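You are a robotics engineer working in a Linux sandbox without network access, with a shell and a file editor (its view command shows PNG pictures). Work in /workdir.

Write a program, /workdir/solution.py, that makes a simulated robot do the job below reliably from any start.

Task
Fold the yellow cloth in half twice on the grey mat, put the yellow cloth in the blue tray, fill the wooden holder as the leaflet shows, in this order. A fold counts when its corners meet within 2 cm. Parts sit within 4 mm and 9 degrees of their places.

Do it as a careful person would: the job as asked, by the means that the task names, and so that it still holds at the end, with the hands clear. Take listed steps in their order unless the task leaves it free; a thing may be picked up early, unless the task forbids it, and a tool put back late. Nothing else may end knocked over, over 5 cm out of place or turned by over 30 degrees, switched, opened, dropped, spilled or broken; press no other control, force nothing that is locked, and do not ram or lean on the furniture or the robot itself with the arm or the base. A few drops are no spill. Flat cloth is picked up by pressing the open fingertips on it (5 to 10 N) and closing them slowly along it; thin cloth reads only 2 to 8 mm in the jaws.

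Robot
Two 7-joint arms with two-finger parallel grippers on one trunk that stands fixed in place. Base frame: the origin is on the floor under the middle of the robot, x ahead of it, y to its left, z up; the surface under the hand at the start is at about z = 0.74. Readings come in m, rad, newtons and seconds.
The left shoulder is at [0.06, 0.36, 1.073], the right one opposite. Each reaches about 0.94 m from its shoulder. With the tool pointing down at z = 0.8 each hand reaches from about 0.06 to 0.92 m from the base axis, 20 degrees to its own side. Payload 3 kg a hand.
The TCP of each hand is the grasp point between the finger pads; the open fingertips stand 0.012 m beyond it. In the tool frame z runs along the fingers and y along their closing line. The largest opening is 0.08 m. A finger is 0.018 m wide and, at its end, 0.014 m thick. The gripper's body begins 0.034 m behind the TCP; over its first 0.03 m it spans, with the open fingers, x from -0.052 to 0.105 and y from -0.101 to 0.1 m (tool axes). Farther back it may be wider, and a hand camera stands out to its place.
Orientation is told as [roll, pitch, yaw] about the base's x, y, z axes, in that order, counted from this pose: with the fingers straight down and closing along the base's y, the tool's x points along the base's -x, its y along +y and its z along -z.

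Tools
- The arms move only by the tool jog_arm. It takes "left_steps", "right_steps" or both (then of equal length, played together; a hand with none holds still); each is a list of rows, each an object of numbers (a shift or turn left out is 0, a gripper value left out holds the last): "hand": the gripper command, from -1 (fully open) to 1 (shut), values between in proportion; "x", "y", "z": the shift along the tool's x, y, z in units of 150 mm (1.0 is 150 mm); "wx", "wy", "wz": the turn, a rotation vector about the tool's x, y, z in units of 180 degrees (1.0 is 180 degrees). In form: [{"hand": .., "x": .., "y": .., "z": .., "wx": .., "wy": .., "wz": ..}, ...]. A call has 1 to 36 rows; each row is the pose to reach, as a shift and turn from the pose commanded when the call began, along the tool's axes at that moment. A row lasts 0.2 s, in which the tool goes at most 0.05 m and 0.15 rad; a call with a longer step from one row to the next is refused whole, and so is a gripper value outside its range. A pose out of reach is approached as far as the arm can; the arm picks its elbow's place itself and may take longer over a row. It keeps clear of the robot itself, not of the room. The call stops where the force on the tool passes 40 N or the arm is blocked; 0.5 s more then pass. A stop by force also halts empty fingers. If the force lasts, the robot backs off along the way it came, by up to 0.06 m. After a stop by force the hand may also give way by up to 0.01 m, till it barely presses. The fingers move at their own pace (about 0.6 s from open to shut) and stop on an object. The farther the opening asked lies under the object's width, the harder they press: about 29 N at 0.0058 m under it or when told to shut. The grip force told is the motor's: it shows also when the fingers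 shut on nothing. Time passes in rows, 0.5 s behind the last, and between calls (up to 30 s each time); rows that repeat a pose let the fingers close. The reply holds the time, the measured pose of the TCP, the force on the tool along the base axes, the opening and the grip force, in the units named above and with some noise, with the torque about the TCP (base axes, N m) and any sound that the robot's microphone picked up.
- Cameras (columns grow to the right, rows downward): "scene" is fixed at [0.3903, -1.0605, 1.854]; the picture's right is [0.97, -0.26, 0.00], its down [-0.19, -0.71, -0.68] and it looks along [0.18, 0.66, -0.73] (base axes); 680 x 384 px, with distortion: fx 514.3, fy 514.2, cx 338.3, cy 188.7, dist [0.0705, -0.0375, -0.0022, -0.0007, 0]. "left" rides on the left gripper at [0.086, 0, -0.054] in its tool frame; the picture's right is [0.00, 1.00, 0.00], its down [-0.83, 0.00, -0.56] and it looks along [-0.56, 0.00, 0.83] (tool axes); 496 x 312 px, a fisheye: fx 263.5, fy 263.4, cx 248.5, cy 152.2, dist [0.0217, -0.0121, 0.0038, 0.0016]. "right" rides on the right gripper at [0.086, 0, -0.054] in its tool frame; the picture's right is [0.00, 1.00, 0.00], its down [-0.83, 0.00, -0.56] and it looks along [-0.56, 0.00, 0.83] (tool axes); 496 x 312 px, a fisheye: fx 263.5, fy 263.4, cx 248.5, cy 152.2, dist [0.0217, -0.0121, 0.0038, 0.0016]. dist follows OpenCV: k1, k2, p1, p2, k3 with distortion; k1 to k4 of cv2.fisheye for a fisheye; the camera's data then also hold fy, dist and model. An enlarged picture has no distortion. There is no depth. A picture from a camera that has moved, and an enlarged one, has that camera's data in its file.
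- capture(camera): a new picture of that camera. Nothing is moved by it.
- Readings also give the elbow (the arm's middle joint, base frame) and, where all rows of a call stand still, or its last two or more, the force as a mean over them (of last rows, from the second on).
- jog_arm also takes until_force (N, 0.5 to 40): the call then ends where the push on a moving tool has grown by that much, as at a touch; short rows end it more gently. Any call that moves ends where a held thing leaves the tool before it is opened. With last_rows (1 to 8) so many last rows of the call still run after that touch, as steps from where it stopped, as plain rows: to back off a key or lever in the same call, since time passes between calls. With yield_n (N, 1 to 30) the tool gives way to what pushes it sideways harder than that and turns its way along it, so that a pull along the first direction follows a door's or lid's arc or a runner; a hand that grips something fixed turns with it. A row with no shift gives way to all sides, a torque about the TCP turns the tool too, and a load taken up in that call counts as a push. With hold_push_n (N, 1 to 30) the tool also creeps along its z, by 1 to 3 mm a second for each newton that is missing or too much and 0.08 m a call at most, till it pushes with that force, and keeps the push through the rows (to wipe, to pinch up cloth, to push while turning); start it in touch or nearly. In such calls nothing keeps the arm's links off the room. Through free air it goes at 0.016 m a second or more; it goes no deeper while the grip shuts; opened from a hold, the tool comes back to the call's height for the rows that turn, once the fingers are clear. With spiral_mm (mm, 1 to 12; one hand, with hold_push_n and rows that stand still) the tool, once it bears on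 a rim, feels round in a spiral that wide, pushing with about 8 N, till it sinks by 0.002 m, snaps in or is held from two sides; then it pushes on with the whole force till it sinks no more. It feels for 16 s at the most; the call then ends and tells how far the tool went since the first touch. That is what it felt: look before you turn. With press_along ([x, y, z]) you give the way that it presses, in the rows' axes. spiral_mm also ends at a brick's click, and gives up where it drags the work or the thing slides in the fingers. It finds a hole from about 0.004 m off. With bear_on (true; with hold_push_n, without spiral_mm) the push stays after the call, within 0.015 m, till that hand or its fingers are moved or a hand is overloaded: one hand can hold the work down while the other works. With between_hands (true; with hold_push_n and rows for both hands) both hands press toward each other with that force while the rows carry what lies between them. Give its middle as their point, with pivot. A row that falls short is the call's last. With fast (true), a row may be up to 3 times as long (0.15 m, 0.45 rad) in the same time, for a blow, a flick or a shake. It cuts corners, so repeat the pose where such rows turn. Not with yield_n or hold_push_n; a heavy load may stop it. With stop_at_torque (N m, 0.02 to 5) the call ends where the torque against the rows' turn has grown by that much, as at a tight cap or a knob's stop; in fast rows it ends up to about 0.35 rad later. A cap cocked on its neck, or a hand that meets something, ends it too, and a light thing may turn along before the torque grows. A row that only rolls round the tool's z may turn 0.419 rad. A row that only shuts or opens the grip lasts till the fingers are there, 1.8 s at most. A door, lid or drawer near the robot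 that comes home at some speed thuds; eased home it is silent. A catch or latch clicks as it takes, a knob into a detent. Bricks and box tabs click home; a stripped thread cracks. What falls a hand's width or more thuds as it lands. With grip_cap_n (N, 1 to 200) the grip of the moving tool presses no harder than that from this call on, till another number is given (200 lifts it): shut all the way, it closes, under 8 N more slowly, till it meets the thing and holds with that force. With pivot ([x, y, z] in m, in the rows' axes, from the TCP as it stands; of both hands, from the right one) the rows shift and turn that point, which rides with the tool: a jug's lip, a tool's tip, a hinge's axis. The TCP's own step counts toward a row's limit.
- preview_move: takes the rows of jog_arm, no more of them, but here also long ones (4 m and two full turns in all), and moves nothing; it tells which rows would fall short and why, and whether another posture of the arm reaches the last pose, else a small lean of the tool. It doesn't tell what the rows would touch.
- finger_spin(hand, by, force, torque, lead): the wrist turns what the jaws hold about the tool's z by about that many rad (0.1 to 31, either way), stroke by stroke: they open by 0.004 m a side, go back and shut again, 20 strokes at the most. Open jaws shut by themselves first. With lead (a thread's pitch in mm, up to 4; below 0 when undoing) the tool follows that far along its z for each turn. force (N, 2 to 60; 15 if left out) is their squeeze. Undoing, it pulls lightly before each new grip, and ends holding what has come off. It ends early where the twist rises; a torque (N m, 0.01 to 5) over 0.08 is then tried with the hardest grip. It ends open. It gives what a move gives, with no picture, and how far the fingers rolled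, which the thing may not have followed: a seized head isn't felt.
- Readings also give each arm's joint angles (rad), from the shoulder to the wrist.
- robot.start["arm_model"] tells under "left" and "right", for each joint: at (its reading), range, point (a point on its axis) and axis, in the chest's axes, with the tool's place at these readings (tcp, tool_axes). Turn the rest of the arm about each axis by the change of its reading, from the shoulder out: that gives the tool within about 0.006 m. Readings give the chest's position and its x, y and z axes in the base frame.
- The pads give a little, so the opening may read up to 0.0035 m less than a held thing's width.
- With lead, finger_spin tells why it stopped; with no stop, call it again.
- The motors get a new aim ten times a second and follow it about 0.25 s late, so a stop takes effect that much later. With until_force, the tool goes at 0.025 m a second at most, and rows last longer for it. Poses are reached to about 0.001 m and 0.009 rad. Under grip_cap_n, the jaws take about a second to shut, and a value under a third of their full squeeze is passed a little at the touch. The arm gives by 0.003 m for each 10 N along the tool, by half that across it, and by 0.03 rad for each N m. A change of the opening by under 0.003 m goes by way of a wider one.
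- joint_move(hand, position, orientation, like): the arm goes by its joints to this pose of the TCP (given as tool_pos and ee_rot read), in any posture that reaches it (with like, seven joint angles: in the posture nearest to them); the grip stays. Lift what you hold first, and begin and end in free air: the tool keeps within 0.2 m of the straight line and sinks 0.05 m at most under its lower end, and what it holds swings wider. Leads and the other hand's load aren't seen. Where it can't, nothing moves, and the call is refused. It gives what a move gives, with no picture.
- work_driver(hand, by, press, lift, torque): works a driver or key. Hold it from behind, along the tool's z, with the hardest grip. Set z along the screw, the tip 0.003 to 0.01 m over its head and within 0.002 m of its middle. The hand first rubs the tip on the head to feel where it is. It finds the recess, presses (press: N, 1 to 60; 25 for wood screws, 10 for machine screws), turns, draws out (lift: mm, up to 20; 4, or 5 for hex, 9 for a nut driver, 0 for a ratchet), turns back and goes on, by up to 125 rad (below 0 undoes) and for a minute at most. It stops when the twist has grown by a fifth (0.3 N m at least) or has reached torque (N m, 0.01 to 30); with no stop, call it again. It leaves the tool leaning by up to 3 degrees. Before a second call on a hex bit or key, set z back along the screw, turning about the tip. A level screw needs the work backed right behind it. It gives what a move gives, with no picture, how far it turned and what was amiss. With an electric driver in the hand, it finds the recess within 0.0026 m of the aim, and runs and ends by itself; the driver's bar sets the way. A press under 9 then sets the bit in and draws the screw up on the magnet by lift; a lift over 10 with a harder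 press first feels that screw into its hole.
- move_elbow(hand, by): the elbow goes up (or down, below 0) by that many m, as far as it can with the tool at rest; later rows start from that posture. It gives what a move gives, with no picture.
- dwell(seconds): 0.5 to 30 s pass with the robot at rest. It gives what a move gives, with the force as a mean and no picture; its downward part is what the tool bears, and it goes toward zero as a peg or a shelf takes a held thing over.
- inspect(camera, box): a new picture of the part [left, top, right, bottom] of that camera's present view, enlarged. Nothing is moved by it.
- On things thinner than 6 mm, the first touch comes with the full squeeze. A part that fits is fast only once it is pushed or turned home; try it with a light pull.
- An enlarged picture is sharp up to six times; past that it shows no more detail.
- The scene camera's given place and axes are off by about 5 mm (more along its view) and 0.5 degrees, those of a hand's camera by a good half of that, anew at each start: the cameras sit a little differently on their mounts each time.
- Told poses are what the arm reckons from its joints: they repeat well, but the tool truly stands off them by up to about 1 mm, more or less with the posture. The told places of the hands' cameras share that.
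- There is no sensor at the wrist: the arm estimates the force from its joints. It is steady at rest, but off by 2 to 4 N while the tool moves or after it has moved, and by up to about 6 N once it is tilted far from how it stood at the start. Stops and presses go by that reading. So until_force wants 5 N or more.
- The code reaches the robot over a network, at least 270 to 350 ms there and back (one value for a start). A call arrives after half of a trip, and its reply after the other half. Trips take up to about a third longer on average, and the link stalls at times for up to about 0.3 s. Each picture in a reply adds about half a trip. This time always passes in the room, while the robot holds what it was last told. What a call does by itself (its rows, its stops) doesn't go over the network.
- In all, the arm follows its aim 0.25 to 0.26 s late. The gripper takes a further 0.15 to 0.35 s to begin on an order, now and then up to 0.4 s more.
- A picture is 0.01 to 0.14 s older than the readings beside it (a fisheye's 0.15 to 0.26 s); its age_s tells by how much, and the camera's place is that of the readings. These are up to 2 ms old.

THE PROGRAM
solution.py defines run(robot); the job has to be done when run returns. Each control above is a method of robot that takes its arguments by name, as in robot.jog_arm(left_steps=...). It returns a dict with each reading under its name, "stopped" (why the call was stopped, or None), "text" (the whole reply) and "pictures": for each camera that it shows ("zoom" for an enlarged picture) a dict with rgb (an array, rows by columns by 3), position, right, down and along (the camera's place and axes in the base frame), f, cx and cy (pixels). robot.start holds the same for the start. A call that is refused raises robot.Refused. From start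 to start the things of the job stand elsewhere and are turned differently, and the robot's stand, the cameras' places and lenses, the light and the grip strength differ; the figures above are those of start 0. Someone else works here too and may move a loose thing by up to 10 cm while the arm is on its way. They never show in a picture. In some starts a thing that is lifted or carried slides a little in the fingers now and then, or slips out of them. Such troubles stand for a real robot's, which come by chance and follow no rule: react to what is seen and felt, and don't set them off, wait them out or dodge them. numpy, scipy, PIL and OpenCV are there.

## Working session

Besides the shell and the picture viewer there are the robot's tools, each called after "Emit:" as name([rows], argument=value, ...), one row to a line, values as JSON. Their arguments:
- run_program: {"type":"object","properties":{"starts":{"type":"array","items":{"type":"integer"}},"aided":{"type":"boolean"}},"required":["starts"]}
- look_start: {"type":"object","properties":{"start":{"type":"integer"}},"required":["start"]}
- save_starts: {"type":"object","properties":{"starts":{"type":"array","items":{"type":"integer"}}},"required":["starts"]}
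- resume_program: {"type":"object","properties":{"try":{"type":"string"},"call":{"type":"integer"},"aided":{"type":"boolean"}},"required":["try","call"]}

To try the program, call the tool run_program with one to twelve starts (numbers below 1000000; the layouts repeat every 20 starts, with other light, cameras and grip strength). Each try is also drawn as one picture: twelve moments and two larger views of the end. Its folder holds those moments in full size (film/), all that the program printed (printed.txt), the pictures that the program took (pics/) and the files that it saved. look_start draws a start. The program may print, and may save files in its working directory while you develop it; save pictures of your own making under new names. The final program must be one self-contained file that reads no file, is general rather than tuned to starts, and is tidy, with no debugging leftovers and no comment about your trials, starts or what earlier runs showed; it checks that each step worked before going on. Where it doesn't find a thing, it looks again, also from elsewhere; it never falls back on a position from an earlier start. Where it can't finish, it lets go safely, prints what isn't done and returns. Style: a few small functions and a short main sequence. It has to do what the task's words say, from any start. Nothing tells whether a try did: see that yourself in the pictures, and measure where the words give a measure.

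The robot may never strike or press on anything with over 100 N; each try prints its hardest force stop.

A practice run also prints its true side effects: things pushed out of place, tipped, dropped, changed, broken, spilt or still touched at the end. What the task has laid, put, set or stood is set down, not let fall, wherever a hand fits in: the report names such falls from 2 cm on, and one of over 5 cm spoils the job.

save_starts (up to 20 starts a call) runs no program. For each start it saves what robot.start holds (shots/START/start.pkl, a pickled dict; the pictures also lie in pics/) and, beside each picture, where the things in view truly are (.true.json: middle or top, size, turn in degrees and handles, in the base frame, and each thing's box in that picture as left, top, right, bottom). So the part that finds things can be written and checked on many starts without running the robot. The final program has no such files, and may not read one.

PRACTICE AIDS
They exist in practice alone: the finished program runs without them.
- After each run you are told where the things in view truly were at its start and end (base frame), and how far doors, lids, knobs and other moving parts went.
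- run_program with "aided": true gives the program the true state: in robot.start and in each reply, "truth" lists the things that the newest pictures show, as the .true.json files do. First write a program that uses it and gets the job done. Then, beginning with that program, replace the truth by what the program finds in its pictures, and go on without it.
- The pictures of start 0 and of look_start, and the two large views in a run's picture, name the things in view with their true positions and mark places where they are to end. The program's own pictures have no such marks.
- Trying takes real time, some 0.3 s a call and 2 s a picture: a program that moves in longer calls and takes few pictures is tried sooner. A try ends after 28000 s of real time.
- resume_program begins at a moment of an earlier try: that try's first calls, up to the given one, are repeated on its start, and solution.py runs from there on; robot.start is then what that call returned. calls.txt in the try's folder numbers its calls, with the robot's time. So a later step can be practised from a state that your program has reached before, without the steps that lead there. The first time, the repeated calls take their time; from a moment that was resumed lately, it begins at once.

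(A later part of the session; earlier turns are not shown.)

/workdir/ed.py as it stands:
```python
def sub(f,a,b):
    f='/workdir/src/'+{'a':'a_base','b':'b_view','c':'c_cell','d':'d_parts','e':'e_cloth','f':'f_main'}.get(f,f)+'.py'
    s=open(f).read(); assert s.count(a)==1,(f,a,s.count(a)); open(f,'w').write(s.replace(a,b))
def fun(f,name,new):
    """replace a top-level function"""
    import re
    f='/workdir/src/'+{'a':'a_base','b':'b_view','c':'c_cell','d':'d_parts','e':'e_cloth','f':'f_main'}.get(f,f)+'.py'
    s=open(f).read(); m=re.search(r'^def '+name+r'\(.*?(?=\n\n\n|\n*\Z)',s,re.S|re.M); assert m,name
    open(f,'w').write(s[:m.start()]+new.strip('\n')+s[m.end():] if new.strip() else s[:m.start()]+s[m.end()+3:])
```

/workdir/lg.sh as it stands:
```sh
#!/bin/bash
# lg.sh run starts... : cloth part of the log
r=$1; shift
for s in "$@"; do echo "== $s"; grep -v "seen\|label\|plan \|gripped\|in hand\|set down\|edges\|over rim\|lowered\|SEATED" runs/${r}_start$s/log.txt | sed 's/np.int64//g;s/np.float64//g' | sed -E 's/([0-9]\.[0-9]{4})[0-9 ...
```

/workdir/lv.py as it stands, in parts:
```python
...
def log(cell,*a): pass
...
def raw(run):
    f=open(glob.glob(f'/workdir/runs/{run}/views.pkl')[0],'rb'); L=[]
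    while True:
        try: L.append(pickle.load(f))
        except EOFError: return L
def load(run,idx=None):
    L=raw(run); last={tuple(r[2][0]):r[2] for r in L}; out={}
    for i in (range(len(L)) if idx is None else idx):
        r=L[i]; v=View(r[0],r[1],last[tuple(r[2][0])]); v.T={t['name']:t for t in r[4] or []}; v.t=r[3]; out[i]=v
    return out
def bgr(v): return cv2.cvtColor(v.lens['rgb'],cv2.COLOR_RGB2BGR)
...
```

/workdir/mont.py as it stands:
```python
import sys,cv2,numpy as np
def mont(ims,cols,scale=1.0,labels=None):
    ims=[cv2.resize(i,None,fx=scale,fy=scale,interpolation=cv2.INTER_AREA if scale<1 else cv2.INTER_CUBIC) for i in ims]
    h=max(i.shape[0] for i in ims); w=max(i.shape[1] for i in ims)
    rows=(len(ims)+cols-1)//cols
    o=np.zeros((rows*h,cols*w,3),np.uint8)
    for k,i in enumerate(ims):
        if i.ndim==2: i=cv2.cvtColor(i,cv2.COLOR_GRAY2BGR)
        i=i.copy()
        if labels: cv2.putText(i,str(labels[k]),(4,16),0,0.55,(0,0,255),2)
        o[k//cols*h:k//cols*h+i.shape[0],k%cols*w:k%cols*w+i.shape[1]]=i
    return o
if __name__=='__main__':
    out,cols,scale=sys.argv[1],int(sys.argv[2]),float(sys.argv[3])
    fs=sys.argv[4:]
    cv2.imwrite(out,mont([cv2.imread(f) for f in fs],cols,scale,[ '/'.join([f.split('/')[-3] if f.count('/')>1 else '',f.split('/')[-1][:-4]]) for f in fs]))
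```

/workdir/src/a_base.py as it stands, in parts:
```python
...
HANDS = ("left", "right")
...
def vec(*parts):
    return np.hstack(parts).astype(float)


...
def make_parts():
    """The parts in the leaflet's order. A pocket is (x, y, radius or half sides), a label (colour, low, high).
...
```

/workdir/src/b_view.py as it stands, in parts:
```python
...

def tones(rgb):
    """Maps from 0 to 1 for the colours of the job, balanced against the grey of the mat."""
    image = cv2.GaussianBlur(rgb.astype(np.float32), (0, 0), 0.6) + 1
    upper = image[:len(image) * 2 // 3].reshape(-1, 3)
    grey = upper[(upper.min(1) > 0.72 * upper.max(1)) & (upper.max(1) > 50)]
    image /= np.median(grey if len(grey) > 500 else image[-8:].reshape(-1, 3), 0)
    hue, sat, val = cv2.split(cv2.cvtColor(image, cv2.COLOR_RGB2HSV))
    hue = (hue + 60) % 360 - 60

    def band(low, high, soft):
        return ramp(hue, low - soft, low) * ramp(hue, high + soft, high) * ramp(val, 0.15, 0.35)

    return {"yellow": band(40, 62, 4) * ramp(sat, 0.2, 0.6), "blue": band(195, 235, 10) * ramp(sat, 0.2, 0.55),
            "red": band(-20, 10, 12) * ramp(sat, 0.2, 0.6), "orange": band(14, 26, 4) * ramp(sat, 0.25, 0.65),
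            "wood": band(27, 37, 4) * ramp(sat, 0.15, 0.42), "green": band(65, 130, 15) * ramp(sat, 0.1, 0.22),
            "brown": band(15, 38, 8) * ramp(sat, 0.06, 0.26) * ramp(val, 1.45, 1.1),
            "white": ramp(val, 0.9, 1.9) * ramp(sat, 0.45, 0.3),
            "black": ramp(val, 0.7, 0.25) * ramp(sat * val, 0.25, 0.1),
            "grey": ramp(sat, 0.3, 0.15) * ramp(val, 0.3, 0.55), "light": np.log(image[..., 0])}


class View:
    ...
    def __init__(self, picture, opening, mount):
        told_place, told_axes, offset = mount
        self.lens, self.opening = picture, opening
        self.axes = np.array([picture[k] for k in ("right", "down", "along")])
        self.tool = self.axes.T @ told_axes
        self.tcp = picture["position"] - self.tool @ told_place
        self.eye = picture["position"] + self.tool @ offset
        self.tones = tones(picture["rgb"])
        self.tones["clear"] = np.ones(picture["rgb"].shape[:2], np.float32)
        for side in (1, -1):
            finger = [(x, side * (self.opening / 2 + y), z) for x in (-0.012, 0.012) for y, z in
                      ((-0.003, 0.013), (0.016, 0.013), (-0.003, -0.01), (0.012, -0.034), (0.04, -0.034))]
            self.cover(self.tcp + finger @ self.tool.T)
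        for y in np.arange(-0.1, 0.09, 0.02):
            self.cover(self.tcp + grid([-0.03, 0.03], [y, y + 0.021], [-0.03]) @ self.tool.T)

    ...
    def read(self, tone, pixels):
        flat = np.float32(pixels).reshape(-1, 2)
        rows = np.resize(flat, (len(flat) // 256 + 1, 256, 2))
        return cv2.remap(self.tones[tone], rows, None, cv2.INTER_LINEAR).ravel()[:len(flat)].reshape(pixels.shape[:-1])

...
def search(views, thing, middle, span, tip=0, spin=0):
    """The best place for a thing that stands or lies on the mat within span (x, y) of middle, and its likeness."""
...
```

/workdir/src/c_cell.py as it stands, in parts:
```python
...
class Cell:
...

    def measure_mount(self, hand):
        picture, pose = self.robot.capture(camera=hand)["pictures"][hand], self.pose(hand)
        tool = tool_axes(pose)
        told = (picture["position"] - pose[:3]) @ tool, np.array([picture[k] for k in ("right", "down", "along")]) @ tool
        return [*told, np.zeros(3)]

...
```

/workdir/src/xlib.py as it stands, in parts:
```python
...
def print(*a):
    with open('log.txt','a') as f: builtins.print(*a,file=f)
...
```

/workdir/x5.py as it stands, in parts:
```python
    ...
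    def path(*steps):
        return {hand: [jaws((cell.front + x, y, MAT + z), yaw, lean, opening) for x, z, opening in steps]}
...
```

View /workdir/v/a.png

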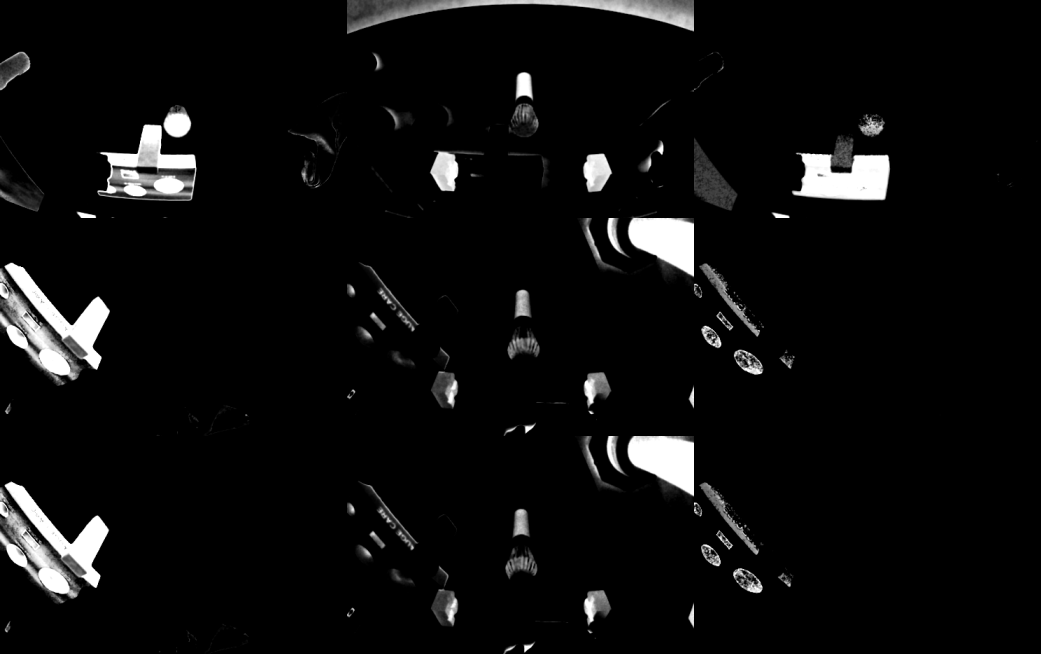

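```bash
cd /workdir && cat > t51.py <<'E'
from lv import *
from multiprocessing import Pool
import os
def refs(rgb):
    image = cv2.GaussianBlur(rgb.astype(np.float32), (0, 0), 0.6) + 1
    upper = image[:len(image) * 2 // 3].reshape(-1, 3)[::3]
    grey = upper[(upper.min(1) > 0.72 * upper.max(1)) & (upper.max(1) > 50)]
    h=np.median(image[-8:].reshape(-1, 3), 0)
    old=np.median(grey,0) if len(grey)>170 else h
    out=[h,old]
    n=[len(grey)]
    for th in (.72,.8,.86):
        u=upper/h
        g=upper[(u.min(1)>th*u.max(1))&(upper.max(1)>50)]
        out.append(np.median(g,0) if len(g)>170 else h); n.append(len(g))
    return np.r_[np.ravel(out),n]
def one(run):
    try: L=raw(run)
    except Exception: return []
    return [(run,i,tuple(np.round(r[2][0],5)),refs(r[0]['rgb'])) for i,r in enumerate(L)]
if __name__=='__main__':
    runs=[os.path.basename(p) for p in sorted(glob.glob('runs/05[012]_*')+glob.glob('runs/04[5-9]_*'))]
    R=sum(Pool(os.cpu_count()).map(one,runs),[])
    pickle.dump(R,open('refs.pkl','wb')); print(len(R),os.cpu_count())
E
time python3 t51.py
cat > t52.py <<'E'
import pickle,numpy as np
np.set_printoptions(precision=3,suppress=True,linewidth=200)
R=pickle.load(open('refs.pkl','rb')); A=np.array([r[3] for r in R])
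ch=lambda c: np.log(c[:,[0,2]]/c[:,1:2])
h,old,n1,n2,n3=(A[:,3*k:3*k+3] for k in range(5))
q=[0,.1,1,5,50,95,99,99.9,100]
print('housing chroma',np.percentile(ch(h),q,axis=0).T)
for nm,x in (('old',old),('.72',n1),('.8',n2),('.86',n3)):
    print(nm,'chroma vs housing\n',np.percentile(ch(x)-ch(h),q,axis=0).T,'\n bright vs old',np.percentile(x[:,1]/old[:,1],q))
print(np.percentile(A[:,15:],q,axis=0).T)
d=abs(ch(old)-ch(n2)).max(1)
from collections import Counter
print(Counter(R[i][0] for i in np.flatnonzero(d>.06)))
E
python3 t52.py
```

```text
5026 2
housing chroma [[-0.228 -0.188 -0.147 -0.09  -0.02   0.058  0.103  0.185  0.211]
 [-0.494 -0.4   -0.316 -0.198 -0.032  0.059  0.135  0.277  0.359]]
old chroma vs housing
 [[-0.247 -0.225 -0.137 -0.096 -0.03   0.002  0.022  0.161  0.22 ]
 [-0.344 -0.337 -0.138 -0.012  0.037  0.2    0.321  0.426  0.451]] 
 bright vs old [1. 1. 1. 1. 1. 1. 1. 1. 1.]
.72 chroma vs housing
 [[-0.246 -0.196 -0.126 -0.089 -0.03   0.003  0.052  0.142  0.211]
 [-0.277 -0.234 -0.132 -0.014  0.036  0.176  0.239  0.284  0.311]] 
 bright vs old [0.654 0.717 0.921 0.998 1.    1.006 1.311 1.689 1.781]
.8 chroma vs housing
 [[-0.182 -0.148 -0.112 -0.081 -0.028  0.004  0.06   0.125  0.174]
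 [-0.209 -0.194 -0.124 -0.015  0.035  0.14   0.178  0.198  0.207]] 
 bright vs old [0.561 0.639 0.819 0.981 1.    1.073 1.563 1.794 2.036]
.86 chroma vs housing
 [[-0.146 -0.122 -0.09  -0.067 -0.025  0.006  0.052  0.106  0.142]
 [-0.146 -0.143 -0.101 -0.018  0.032  0.095  0.119  0.136  0.146]] 
 bright vs old [0.576 0.633 0.755 0.948 1.001 1.297 1.627 1.953 2.079]
[[ 1971.     2623.575  5821.    11624.    22066.5   29699.75  31482.    32896.925 33589.   ]
 [   59.      309.575  1629.75   9227.75  22024.5   29780.    31569.25  32884.225 33652.   ]
 [    0.       59.1     222.25   1541.5   21072.5   28806.    30818.75  32682.575 33459.   ]
 [    0.       20.125    75.      210.5   19279.5   27442.25  30126.25  32248.3   33108.   ]]
Counter({'052_start2406': 29, '046_start2270': 15, '046_start2266': 12, '048_start2328': 12, '049_start2368': 12, '046_start2278': 10, '048_start2322': 10, '048_start2326': 10, '046_start2262': 9, '045_start2248': 8, '049_start2360': 8, '052_start2402': 8, '046_start2274': 7, '049_start2362': 7, '051_start2416': 7, '052_start2404': 7, '048_start2339': 6, '049_start2377': 6, '049_start2399': 6, '051_start2413': 6, '052_start2417': 6, '046_start2271': 5, '048_start2321': 5, '048_start2338': 5, '048_start2342': 5, '049_start2366': 5, '049_start2370': 5, '051_start2402': 5, '051_start2405': 5, '046_start2260': 4, '047_start2286': 4, '048_start2320': 4, '048_start2332': 4, '049_start2364': 4, '051_start2400': 4, '051_start2403': 4, '051_start2421': 4, '052_start2412': 4, '052_start2421': 4, '052_start2430': 4, '046_start2272': 3, '048_start2327': 3, '051_start2414': 3, '051_start2430': 3, '052_start2407': 3, '052_start2409': 3, '052_start2418': 3, '046_start2261': 2, '046_start2268': 2, '046_start2279': 2, '047_start2298': 2, '047_start2306': 2, '047_start2312':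 2, '048_start2331': 2, '049_start2379': 2, '050_start2362': 2, '050_start2366': 2, '051_start2408': 2, '051_start2415': 2, '052_start2400': 2, '046_start2267': 1, '047_start2281': 1, '047_start2282': 1, '047_start2287': 1, '047_start2288': 1, '047_start2291': 1, '047_start2299': 1, '047_start2302': 1, '048_start2340': 1, '049_start2361': 1, '049_start2367': 1, '049_start2372': 1, '050_start2360': 1, '050_start2364': 1, '050_start2377': 1, '051_start2411': 1, '052_start2403': 1})
real	1m16.250s
user	2m14.489s
sys	0m8.926s
```

```bash
cd /workdir && cat > t53.py <<'E'
import pickle,numpy as np
from collections import defaultdict
np.set_printoptions(precision=3,suppress=True,linewidth=200)
R=pickle.load(open('refs.pkl','rb'))
ch=lambda c: np.log(c[...,[0,2]]/c[...,1:2])
G=defaultdict(list)
for r in R: G[r[0],r[2]].append(r)
rows=[]
for k,L in G.items():
    A=np.array([r[3] for r in L]); h=ch(A[:,:3]); o=ch(A[:,3:6])
    rows.append((np.median(o[:,1]-o[:,0]),k[0],len(L),h[0],o[0],np.median(o,0),np.percentile(o-h[0],[0,10,90,100],axis=0).T.ravel()))
rows.sort(key=lambda r:r[0])
for r in rows[:8]+rows[len(rows)//2-2:len(rows)//2+2]+rows[-14:]: print(round(r[0],3),*r[1:])
print(len(rows))
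E
python3 t53.py; cat src/dbg.py
```

```text
-0.141 046_start2272 35 [-0.002 -0.201] [-0.038 -0.172] [-0.034 -0.174] [-0.036 -0.034 -0.029 -0.027  0.011  0.017  0.033  0.035]
-0.11 048_start2339 33 [ 0.07  -0.088] [ 0.053 -0.065] [ 0.046 -0.063] [-0.028 -0.026 -0.021 -0.013  0.013  0.02   0.028  0.035]
-0.064 052_start2417 36 [-0.019 -0.084] [-0.018 -0.069] [-0.015 -0.078] [-0.006 -0.002  0.011  0.017 -0.01  -0.002  0.012  0.016]
-0.061 052_start2417 26 [-0.01  -0.091] [-0.023 -0.083] [-0.022 -0.084] [-0.016 -0.015 -0.007 -0.004 -0.006 -0.001  0.01   0.021]
-0.054 047_start2302 9 [ 0.055 -0.087] [ 0.02  -0.033] [ 0.021 -0.033] [-0.035 -0.035 -0.033 -0.033  0.047  0.05   0.056  0.057]
-0.053 047_start2291 13 [ 0.02  -0.086] [-0.005 -0.064] [-0.004 -0.058] [-0.026 -0.025 -0.023 -0.021  0.022  0.024  0.033  0.034]
-0.05 052_start2409 39 [ 0.002 -0.049] [ 0.003 -0.046] [ 0.003 -0.047] [-0.009 -0.002  0.005  0.008 -0.015 -0.003  0.007  0.019]
-0.04 048_start2338 30 [ 0.107 -0.099] [ 0.006 -0.034] [ 0.006 -0.034] [-0.106 -0.105 -0.096 -0.094  0.05   0.06   0.067  0.071]
0.064 052_start2403 27 [-0.027 -0.013] [-0.05   0.021] [-0.047  0.017] [-0.031 -0.026 -0.015 -0.012  0.004  0.016  0.034  0.039]
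0.066 051_start2403 85 [-0.027 -0.013] [-0.05   0.021] [-0.047  0.018] [-0.033 -0.027 -0.015 -0.009  0.007  0.016  0.037  0.04 ]
0.068 046_start2260 39 [-0.038  0.025] [-0.041  0.035] [-0.037  0.03 ] [-0.003 -0.001  0.003  0.007 -0.025 -0.004  0.011  0.017]
0.068 046_start2262 51 [-0.044 -0.018] [-0.054  0.023] [-0.052  0.015] [-0.017 -0.012 -0.006  0.002  0.022  0.029  0.041  0.042]
0.151 049_start2399 24 [-0.048  0.027] [-0.09   0.063] [-0.091  0.06 ] [-0.048 -0.045 -0.038 -0.028  0.027  0.031  0.036  0.041]
0.155 048_start2331 36 [-0.098  0.057] [-0.098  0.059] [-0.1    0.056] [-0.011 -0.008  0.001  0.003 -0.015 -0.007  0.002  0.018]
0.155 051_start2413 55 [-0.07  -0.059] [-0.106  0.014] [-0.109  0.045] [-0.053 -0.042 -0.034 -0.023  0.067  0.097  0.108  0.113]
0.165 046_start2266 39 [-0.1    0.066] [-0.097  0.069] [-0.098  0.067] [-0.009 -0.005  0.004  0.004 -0.01  -0.005  0.004  0.011]
0.169 048_start2321 52 [-0.103  0.062] [-0.1    0.069] [-0.103  0.065] [-0.023 -0.004  0.004  0.012 -0.06  -0.006  0.006  0.025]
0.187 048_start2332 36 [-0.11   0.078] [-0.111  0.075] [-0.112  0.077] [-0.007 -0.006  0.003  0.006 -0.011 -0.007  0.004  0.016]
0.195 052_start2406 5 [-0.095  0.099] [-0.093  0.102] [-0.093  0.102] [ 0.001  0.001  0.006  0.006 -0.    -0.     0.007  0.007]
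0.198 046_start2272 50 [-0.153  0.04 ] [-0.153  0.047] [-0.155  0.041] [-0.019 -0.011  0.008  0.01  -0.023 -0.011  0.005  0.021]
0.207 048_start2331 19 [-0.088  0.04 ] [-0.13   0.072] [-0.135  0.073] [-0.079 -0.055 -0.044 -0.039  0.029  0.029  0.037  0.038]
0.215 048_start2326 35 [-0.137  0.071] [-0.136  0.076] [-0.142  0.074] [-0.019 -0.012 -0.001  0.002 -0.006 -0.003  0.008  0.02 ]
0.23 050_start2360 15 [-0.1    0.058] [-0.132  0.096] [-0.132  0.099] [-0.05  -0.044 -0.03  -0.026  0.035  0.038  0.043  0.044]
0.234 049_start2360 26 [-0.099  0.058] [-0.134  0.096] [-0.137  0.098] [-0.051 -0.043 -0.032 -0.028  0.029  0.037  0.044  0.047]
0.243 048_start2340 26 [-0.126  0.052] [-0.154  0.084] [-0.158  0.084] [-0.04  -0.039 -0.028 -0.025  0.025  0.028  0.035  0.038]
0.268 052_start2412 27 [-0.143  0.053] [-0.179  0.091] [-0.179  0.089] [-0.047 -0.044 -0.031 -0.029  0.025  0.029  0.039  0.04 ]
169
import pickle, time
np.set_printoptions(precision=4, suppress=True, linewidth=250)
_T = {}; _N = [0]
def truth(cell, name):
    for t in cell.now.get("truth", []): _T[t["name"]] = t
    return {k: v for k, v in _T.get(name, {}).items() if k not in ("name", "box", "size")}
def log(cell, *a):
    with open("log.txt", "a") as f: print(f"[{cell.now['t']:.0f} v{_N[0]-1}]", *a, file=f)
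def seen(cell, thing, place, mark):
    t = truth(cell, thing.name)
    log(cell, "seen", thing.name, place[:6], round(float(mark), 2), "err", np.round((place[:2] - t["centre"][:2]) * 1e3, 1) if t else "")
def keep(cell, hand, view):
    with open("views.pkl", "ab") as f: pickle.dump((view.lens, view.opening, cell.mounts[hand], cell.now["t"], cell.now.get("truth")), f)
    _N[0] += 1
VAR = {}
def cloth_truth(cell):
    t = truth(cell, "yellow cloth")
    if "own_corners" not in t: return ""
    c = np.array(t["own_corners"]); o = np.round((c - (0, 0, MAT)) * 1e3).astype(int)
    d = np.sort([norm(c[i] - c[j]) * 1e3 for i in range(4) for j in range(i)]).round()
    return f"| {' '.join('%d,%d,%d' % tuple(p) for p in o)} top {(t['top_z'] - MAT) * 1e3:.0f} open {t['lies_open']} d {d[0]:.0f} {d[1]:.0f} {d[5]:.0f}"
_P = []
def peek(cell, centre=None, size=0.2, label=""):
    if "scene" not in _T: _T["scene"] = cell.robot.capture(camera="scene")["pictures"]["scene"]
    s = _T["scene"]; c = vec(truth(cell, "yellow cloth")["centre"] if centre is None else centre)
    l = np.array([s[k] for k in ("right", "down", "along")]) @ (c - s["position"]); u, v, h = s["cx"] + s["f"] * l[0] / l[2], s["cy"] + s["f"] * l[1] / l[2], s["f"] * size / l[2]
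    im = cell.robot.inspect(camera="scene", box=[int(u - h), int(v - h * .8), int(u + h), int(v + h * .8)])["pictures"]["zoom"]["rgb"]
    show(im, label)
def show(im, label=""):
    h, w = im.shape[:2]; k = min(w, int(h * 1.25)); im = cv2.resize(np.ascontiguousarray(im[:, (w - k) // 2:(w + k) // 2, ::-1]), (300, 240), interpolation=cv2.INTER_AREA)
    cv2.putText(im, label, (2, 14), 0, .5, (0, 0, 255), 1); _P.append(im); p = _P + [im * 0] * (-len(_P) % 4)
    cv2.imwrite("peek.png", np.vstack([np.hstack(p[i:i + 4]) for i in range(0, len(p), 4)]))
def top(cell, hand="left", label="top"):
    v = cell.look(hand); t = truth(cell, "yellow cloth"); m = vec(t["centre"]); h = max(.11, abs(np.array(t["own_corners"]) - m)[:, :2].max() + .02)
    show(cv2.remap(v.lens["rgb"], v.pixels(grid(m[0] + np.linspace(h, -h, 240), m[1] + np.linspace(h, -h, 300) * 1.25, [MAT + .004]).reshape(240, 300, 3)).astype(np.float32), None, 1), label)
    return v
def joints_log(cell, before, options):
    with open("joints.txt", "a") as f: print(f"{before['t']:.1f} {cell.now['t']:.1f}", list(options), *[f"{h[0]} {cell.now[h + '_tool_pos']} {cell.now[h + '_joint angles']} {cell.now[h + '_ft_force']}" for h in HANDS], (cell.now["stopped"] or "")[:60], file=f)
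```

```bash
cd /workdir && cat > p.py <<'E'
from ed import *
sub('b','''def tones(rgb):
    """Maps from 0 to 1 for the colours of the job, balanced against the grey of the mat."""
    image = cv2.GaussianBlur(rgb.astype(np.float32), (0, 0), 0.6) + 1''','''def tones(rgb, cast):
    """Maps from 0 to 1 for the colours of the job, rid of the camera's cast and balanced against the grey of the mat."""
    image = cv2.GaussianBlur(np.float32(rgb / cast), (0, 0), 0.6) + 1''')
sub('b','told_place, told_axes, offset = mount','told_place, told_axes, offset, cast = mount')
sub('b','tones(picture["rgb"])','tones(picture["rgb"], cast)')
sub('c','''    def measure_mount(self, hand):
''','''    def measure_mount(self, hand):
        """A hand camera's told place and axes on the tool, its offset, and its colour cast on the gripper's white body."""
''')
sub('c','''        return [*told, np.zeros(3)]''','''        white = np.median(picture["rgb"][-8:], (0, 1))
        return [*told, np.zeros(3), white / white.mean()]''')
E
PYTHONPATH=. python3 p.py
python3 - <<'E'
s=open('/workdir/lv.py').read()
s=s.replace("last={tuple(r[2][0]):r[2] for r in L}; out={}","last={tuple(r[2][0]):r[2] for r in L}; out={}\n    for r in L:\n        m=last[tuple(r[2][0])]\n        if len(m)==3: w=np.median(r[0]['rgb'][-8:],(0,1)); m.append(w/w.mean())")
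open('/workdir/lv.py','w').write(s)
E
cat > t54.py <<'E'
from lv import *
V=load('052_start2406',[15,17,18,20,22,24])
b=make_parts()[4]
for i,v in V.items(): print(i,search([v],b,vec(.515,-.22),(.13,.13)))
# housing in the start pictures against the mat in them
import os
out=[]
for p in sorted(glob.glob('shots/*/start.pkl')):
    S=pickle.load(open(p,'rb'))
    for h in HANDS:
        rgb=S['pictures'][h]['rgb']; w=np.median(rgb[-8:],(0,1)); im=cv2.GaussianBlur(np.float32(rgb/(w/w.mean())),(0,0),.6)+1
        u=im[:208].reshape(-1,3); g=u[(u.min(1)>.72*u.max(1))&(u.max(1)>50)]; m=np.median(g,0); out.append(np.r_[w,m.min()/m.max(),len(g)])
print(len(out)); print(np.percentile(out,[0,5,50,95,100],axis=0))
E
python3 t54.py; W=190 ./lg.sh 052 2412
```

```text
15 (array([ 0.5807, -0.2258,  0.787 ,  0.    ,  0.    ,  0.    ]), np.float64(0.12013729685663838))
17 (array([ 0.5163, -0.2196,  0.787 ,  0.    ,  0.    ,  0.    ]), np.float64(0.5832631860074491))
18 (array([ 0.5159, -0.219 ,  0.787 ,  0.    ,  0.    ,  0.    ]), np.float64(0.6050769996688793))
20 (array([ 0.5158, -0.2187,  0.787 ,  0.    ,  0.    ,  0.    ]), np.float64(0.6066927159069009))
22 (array([ 0.5161, -0.219 ,  0.787 ,  0.    ,  0.    ,  0.    ]), np.float64(0.6116608220290406))
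24 (array([ 0.516 , -0.2187,  0.787 ,  0.    ,  0.    ,  0.    ]), np.float64(0.6100252272141703))
80
[[   74.        76.        77.         0.7835 35845.    ]
 [  101.95      99.        91.85       0.901  54898.45  ]
 [  124.       125.       120.5        0.9301 73378.    ]
 [  151.       149.075    149.15       0.9625 85868.1   ]
 [  168.       168.       163.         0.9744 88506.    ]]
== 2412
[1 v-1] VAR {'flip': 0, 'steps': 9}
[121 v14] edge felt 0.4760 0.0039
[127 v15] LOOK [0.164 0.255] 0.0249 | 722,70,3 762,9,1 620,-3,1 635,169,2 top 60 open 0.27 d 73 125 204
[127 v15] STEP spread
[145 v17] PINCH [0.0024, 0.0036] | 728,66,2 762,8,1 635,-11,50 649,163,47 top 61 open 0.24 d 67 130 197
[149 v17] pull 0.125 [0.2 1. ] [0.0024, 0.0036]
[150 v17] pull 0.13 [1.  2.5] [0.0024, 0.0036]
[152 v17] pull 0.135 [1.3 2.4] [0.0024, 0.0036]
[153 v17] pull 0.14 [0.5 2.2] [0.0024, 0.0036]
[154 v17] pull 0.145 [0.7 1.2] [0.0024, 0.0036]
[155 v17] pull 0.15 [0.6 1.6] [0.0024, 0.0036]
[156 v17] pull 0.155 [0. 2.] [0.0024, 0.0036]
[157 v17] pull 0.16 [-0.5  2.2] [0.0024, 0.0036]
[158 v17] pull 0.165 [1.2 2. ] [0.0024, 0.0036]
[159 v17] pull 0.17 [1.4 1.7] [0.0024, 0.0036]
[161 v17] pull 0.175 [0.1 1.4] [0.0024, 0.0036]
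[162 v17] pull 0.18 [0.6 1.8] [0.0024, 0.0036]
[163 v17] pull 0.185 [0.8 0.5] [0.0024, 0.0036]
[164 v17] pull 0.19 [0.6 1.5] [0.0024, 0.0036]
[165 v17] pull 0.195 [-0.6  2.2] [0.0024, 0.0036]
[166 v17] pull 0.2 [-0.3  1.9] [0.0024, 0.0036]
[167 v17] pull 0.205 [-0.3  1.3] [0.0024, 0.0036]
[168 v17] pull 0.21 [-0.2  0.9] [0.0024, 0.0036]
[169 v17] pull 0.215 [-0.2  1.5] [0.0024, 0.0036]
[170 v17] pull 0.22 [-1.   1.4] [0.0024, 0.0036]
[172 v17] pull 0.225 [-0.9  2.5] [0.0024, 0.0036]
[173 v17] pull 0.23 [-2.   5.4] [0.0024, 0.0036]
[173 v17] span 0.2250 | 626,116,75 624,-132,98 607,-135,348 611,138,346 top 356 open 0.12 d 249 251 371
[184 v19] drawn -0.0165 | 514,146,4 531,-142,10 657,-132,174 661,135,170 top 180 open 0.53 d 207 222 356
[198 v20] LOOK [0.289 0.282] 0.074 | 514,145,4 530,-140,11 746,-130,30 772,124,29 top 30 open 0.83 d 217 255 361
[198 v20] STEP sweep
[212 v20] swept 0.3 [-3.3, 0.3, 10.2]
[214 v20] LAG [[0.001, -0.001, 0.004, -0.229, 0.117, -0.052], [0.0, -0.0, 0.001, -0.115, 0.0, -0.0]] [] {'left': array([  0.5877,   0.1286,   0.812 , -87.4334,   0.0051,  -0.1145,   0.08  ])
[220 v21] LOOK [0.299 0.278] 0.0765 | 514,141,4 529,-148,10 743,-140,24 772,118,30 top 30 open 0.85 d 215 260 363
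[220 v21] STEP fold_once
[237 v23] pressed [(0.0025), (0.0029)] [-0.065, 0.581, 0.417, 2.334, -0.578, 0.286, -0.73]
[239 v25] slid -0.0135 | 470,150,0 469,-137,9 684,-134,21 729,121,30 top 30 open 0.89 d 215 259 367
[246 v27] joints [[-2.089, 0.12], [-0.665, -0.38]] [(-0.0045), (-0.005)] | 470,150,0 469,-137,9 684,-134,21 729,121,30 top 30 open 0.89 d 215 259 367
[254 v29] SCOOP [0.0017, 0.0019] | 481,143,31 481,-131,32 684,-134,21 728,121,30 top 32 open 0.87 d 203 248 353
[260 v29] pull 0.255 [-0.1  2. ] [0.0017, 0.0019]
[261 v29] pull 0.26 [0.8 1.4] [0.0017, 0.0019]
[262 v29] pull 0.265 [0.8 1.5] [0.0017, 0.0019]
[263 v29] pull 0.27 [0.5 2.4] [0.0017, 0.0019]
[265 v29] pull 0.274 [0.4 1.8] [0.0017, 0.0019]
[272 v31] drawn 0.0374 | 669,151,173 669,-141,172 461,-142,-23 467,131,13 top 173 open 0.7 d 258 275 409
[274 v33] drawn -0.0255 | 671,152,203 670,-140,202 521,-142,7 541,128,19 top 203 open 0.5 d 227 245 384
[282 v34] laid [ 0.537  0.136  0.519 -0.138] | 549,146,21 531,-146,21 511,-145,5 544,124,15 top 21 open 0.49 d 23 26 294
[285 v35] opened | 537,142,16 521,-148,11 510,-146,2 540,121,13 top 20 open 0.5 d 14 21 290
[296 v36] LOOK [0.31  0.151] 0.0434 | 534,142,8 520,-149,9 510,-146,3 539,120,10 top 19 open 0.5 d 12 23 291
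[296 v36] STEP turn_strip
[315 v36] pressed [(0.0026)] [0.272, 0.918, 0.309, 1.573, -0.379, 0.709, -0.819]
[317 v36] LAG [[0.001, -0.0, 0.004, 0.012, -0.115, 0.0]] [] {'left': array([  0.6499,   0.005 ,   0.812 , -90.    ,   0.    ,   0.    ,   0.08  ])} [[0.25, 0.808, 0.339, 1.62, -0.351, 0.773,
[319 v37] slid 0.012 | 502,-55,10 789,-71,9 787,-85,3 520,-49,9 top 21 open 0.49 d 15 19 287
[324 v38] LOOK [0.151 0.307] 0.0426 | 502,-55,10 789,-71,9 787,-85,3 520,-49,9 top 21 open 0.49 d 15 19 287
[324 v38] STEP fold_again
[330 v40] TROUBLE the cloth's hem does not lie straight
[341 v41] LOOK [0.151 0.308] 0.0427 | 502,-55,10 789,-71,9 787,-85,3 520,-49,9 top 21 open 0.49 d 15 19 287
[341 v41] STEP fold_again
[346 v43] TROUBLE the cloth's hem does not lie straight
[357 v44] LOOK [0.151 0.309] 0.0428 | 502,-55,10 789,-71,9 787,-85,3 520,-49,9 top 21 open 0.49 d 15 19 287
[357 v44] STEP fold_again
[362 v46] TROUBLE the cloth's hem does not lie straight
[373 v47] LOOK [0.151 0.308] 0.0427 | 502,-55,10 789,-71,9 787,-85,3 520,-49,9 top 21 open 0.49 d 15 19 287
[373 v47] STEP spread
[390 v49] PINCH [0.0036, 0.0053] | 545,-58,34 786,-74,11 787,-85,3 558,-50,37 top 57 open 0.42 d 14 16 245
[396 v49] pull 0.125 [-4.1  6.4] [0.0036, 0.0036]
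[397 v49] pull 0.13 [-10.   10.6] [0.0036, 0.0036]
[397 v49] span 0.125 | 604,-68,332 624,-93,105 603,-64,82 618,-60,335 top 352 open 0.07 d 16 43 253
[408 v51] drawn -0.0225 | 656,-68,156 544,-92,1 523,-76,1 669,-61,158 top 175 open 0.27 d 15 26 215
[422 v51] LAG [[-0.001, -0.004, 0.002, -0.003, -0.056, -0.516], [-0.0, 0.005, 0.004, 0.511, 0.073, 0.399]] [] {'left': array([  0.7443,   0.0682,   0.8091, -89.9052,  -0.1625,  -5.3861,   0.
[429 v52] LOOK [0.271 0.152] 0.0378 | 729,-67,12 545,-92,1 523,-76,1 746,-58,14 top 26 open 0.42 d 19 27 224
[429 v52] STEP spread
[446 v54] PINCH [0.0026, 0.0031] | 727,-65,15 574,-81,44 557,-70,37 744,-57,14 top 67 open 0.37 d 19 21 189
[450 v54] pull 0.125 [-5.3  8.8] [0.0026, 0.0034]
[452 v54] pull 0.13 [-11.4  13.6] [0.0026, 0.0034]
[452 v54] span 0.125 | 621,-59,68 619,-59,330 607,-49,336 637,-70,121 top 363 open 0.07 d 17 56 269
[464 v56] drawn -0.0045 | 504,-58,2 670,-56,153 658,-48,161 550,-61,12 top 186 open 0.28 d 16 47 224
[473 v56] LAG [[-0.001, -0.003, 0.002, -0.172, -0.013, -0.115], [-0.0, 0.003, 0.003, -0.005, 0.116, 0.458]] [] {'left': array([  0.7519,   0.0682,   0.8107, -89.6608,   0.1993,  -4.6972,   0
```

```bash
cd /workdir && cat tv.py; python3 tv.py 4 .2 052/2412:21,25,32,33,36,38,39,40
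```

```text
"""tv.py cols half run/start:idx,... : rectified top views with the true corners numbered"""
from lv import *
ims=[];lab=[]; h=float(sys.argv[2]); N=int(1600/max(6,int(sys.argv[1])))
for a in sys.argv[3:]:
    run,idx=a.split(':'); run=run.replace('/','_start')
    for i,v in load(run,[int(k) for k in idx.split(',')]).items():
        t=v.T.get('yellow cloth'); m=np.array(t['centre']); s=np.linspace(h,-h,N)
        P=v.pixels(grid(m[0]+s,m[1]+s,[MAT+.002]).reshape(N,N,3)).astype(np.float32); im=cv2.remap(bgr(v),P,None,1); im=np.uint8(((im/np.percentile(im,99))**1.8*240).clip(0,255))
        for k,p in enumerate(v.pixels(np.array(t['own_corners']))):
            r,c=np.unravel_index(norm(P-p).argmin(),(N,N)); cv2.circle(im,(int(c),int(r)),2,(255,0,255),-1); cv2.putText(im,str(k),(int(c)+3,int(r)),0,.4,(255,0,255))
        ims.append(im); lab.append(f'{run[-4:]} v{i}')
cv2.imwrite('v/a.png',mont(ims,int(sys.argv[1]),1,lab))
```

View /workdir/v/a.png

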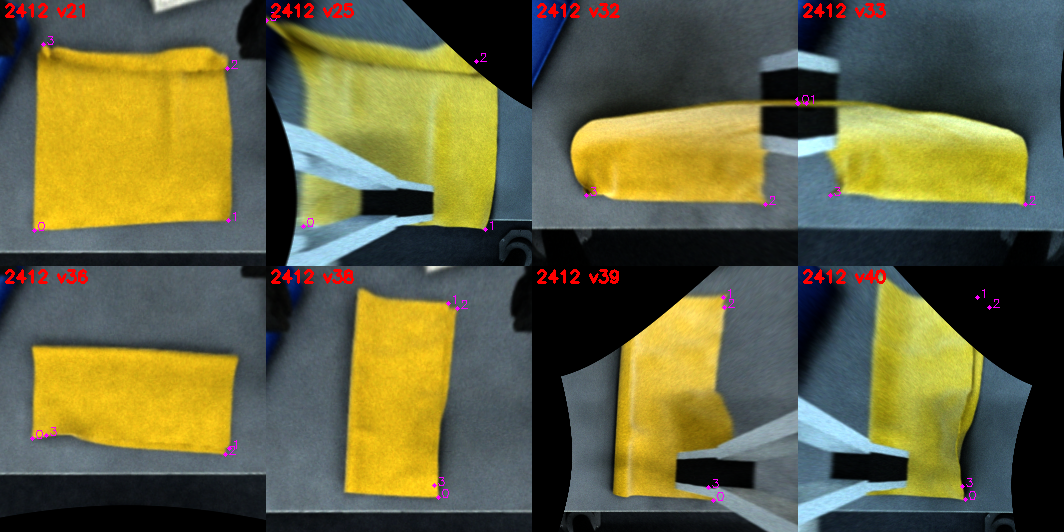

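```bash
cd /workdir; python3 sm.py 052
```

```text
2400 0 9 v12:o0.27 SP v17:o0.74 SW v18:o0.8 F1 w1.8/1.6 v33:(2,10,292) TU v35:(2,9,292) F2 w2.3/2.4 UNWIND@351 v52:(2,5,9) ST w4.1 v60:(2,6,12)
2402 0 9 v16:o0.34 SP v21:o0.72 SW v26:o0.62 SW v27:o0.66 F1 w1.6/1.6 v44:(13,13,302) TU v46:(14,17,299) F2 w2.4/2.0 v61:(5,7,16) ST w4.0 v69:(3,7,16)
2403 0 9 STOP@107 !deburring_stone_slipped v14:o0.31 SP v19:o0.97 SW v20:o0.96 F1 w1.5/1.9 v37:(4,13,297) TU v39:(4,12,296) F2 w2.5/2.5 v56:(3,9,16) ST w4.7 v64:(1,9,16)
2404 0 9 v12:o0.32 SP v17:o0.77 SW v22:o0.89 F1 w1.6/2.0 v37:(5,12,295) TU v39:(3,12,292) F2 w2.4/3.2 v56:(5,6,10) ST w4.0 v64:(4,5,12)
2406 0 9
2407 0 9 v9:o0.29 SP STOP@84 v14:o0.78 SW v23:o0.97 F1 w1.7/2.0 v38:(4,6,295) TU v40:(2,4,295) F2 w2.5/2.5 v57:(3,8,10) ST w4.8 v65:(4,7,11)
2409 1 9 v12:o0.3 SP v17:o0.8 STOP@201 !deburring_stone_slipped v20:o0.8 SW v21:o0.85 F1 w1.6/1.8 v38:(8,10,297) TU v40:(4,9,292) F2 w2.3/2.2 v57:(3,6,9) ST w5.0 v65:(2,7,12)
2412 0 9 v15:o0.27 SP v20:o0.83 SW v21:o0.85 F1 w1.7/1.9 v36:(12,23,291) TU v38:(15,19,287) F2 !cloth's_hem_does_not_lie v41:(15,19,287) F2 !cloth's_hem_does_not_lie v44:(15,19,287) F2 !cloth's_hem_does_not_lie v47:(15,19,287) SP v52:(19,27,224) SP
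2417 0 9 v15:o0.3 SP v20:o0.7 SW v21:o0.73 F1 w1.9/1.8 v36:(12,12,297) TU v38:(11,16,297) F2 w2.5/2.4 v53:(2,7,13) ST w4.3 v61:(7,8,17)
2418 1 9 v18:o0.3 SP v23:o0.81 SW v24:o0.83 F1 w1.6/1.6 v39:(12,17,300) TU v41:(3,17,297) F2 w2.3/2.3 v60:(3,7,10) ST w4.1 v68:(4,7,12)
2421 0 9 v12:o0.33 SP v21:o0.71 SW v26:o0.73 SW v27:o0.76 F1 w1.8/1.8 UNWIND@339 v42:(6,12,295) TU v44:(8,14,293) F2 w2.3/2.6 SHORT@407 UNWIND@442 v61:(6,6,11) ST w4.2
2430 1 9 v9:o0.31 SP v14:o0.84 SW STOP@148 v15:o0.96 F1 w2.0/1.7 v32:(10,12,301) TU v34:(9,12,298) F2 w2.6/2.6 UNWIND@338 v49:(2,5,9) ST w5.3 v57:(3,5,10)
```

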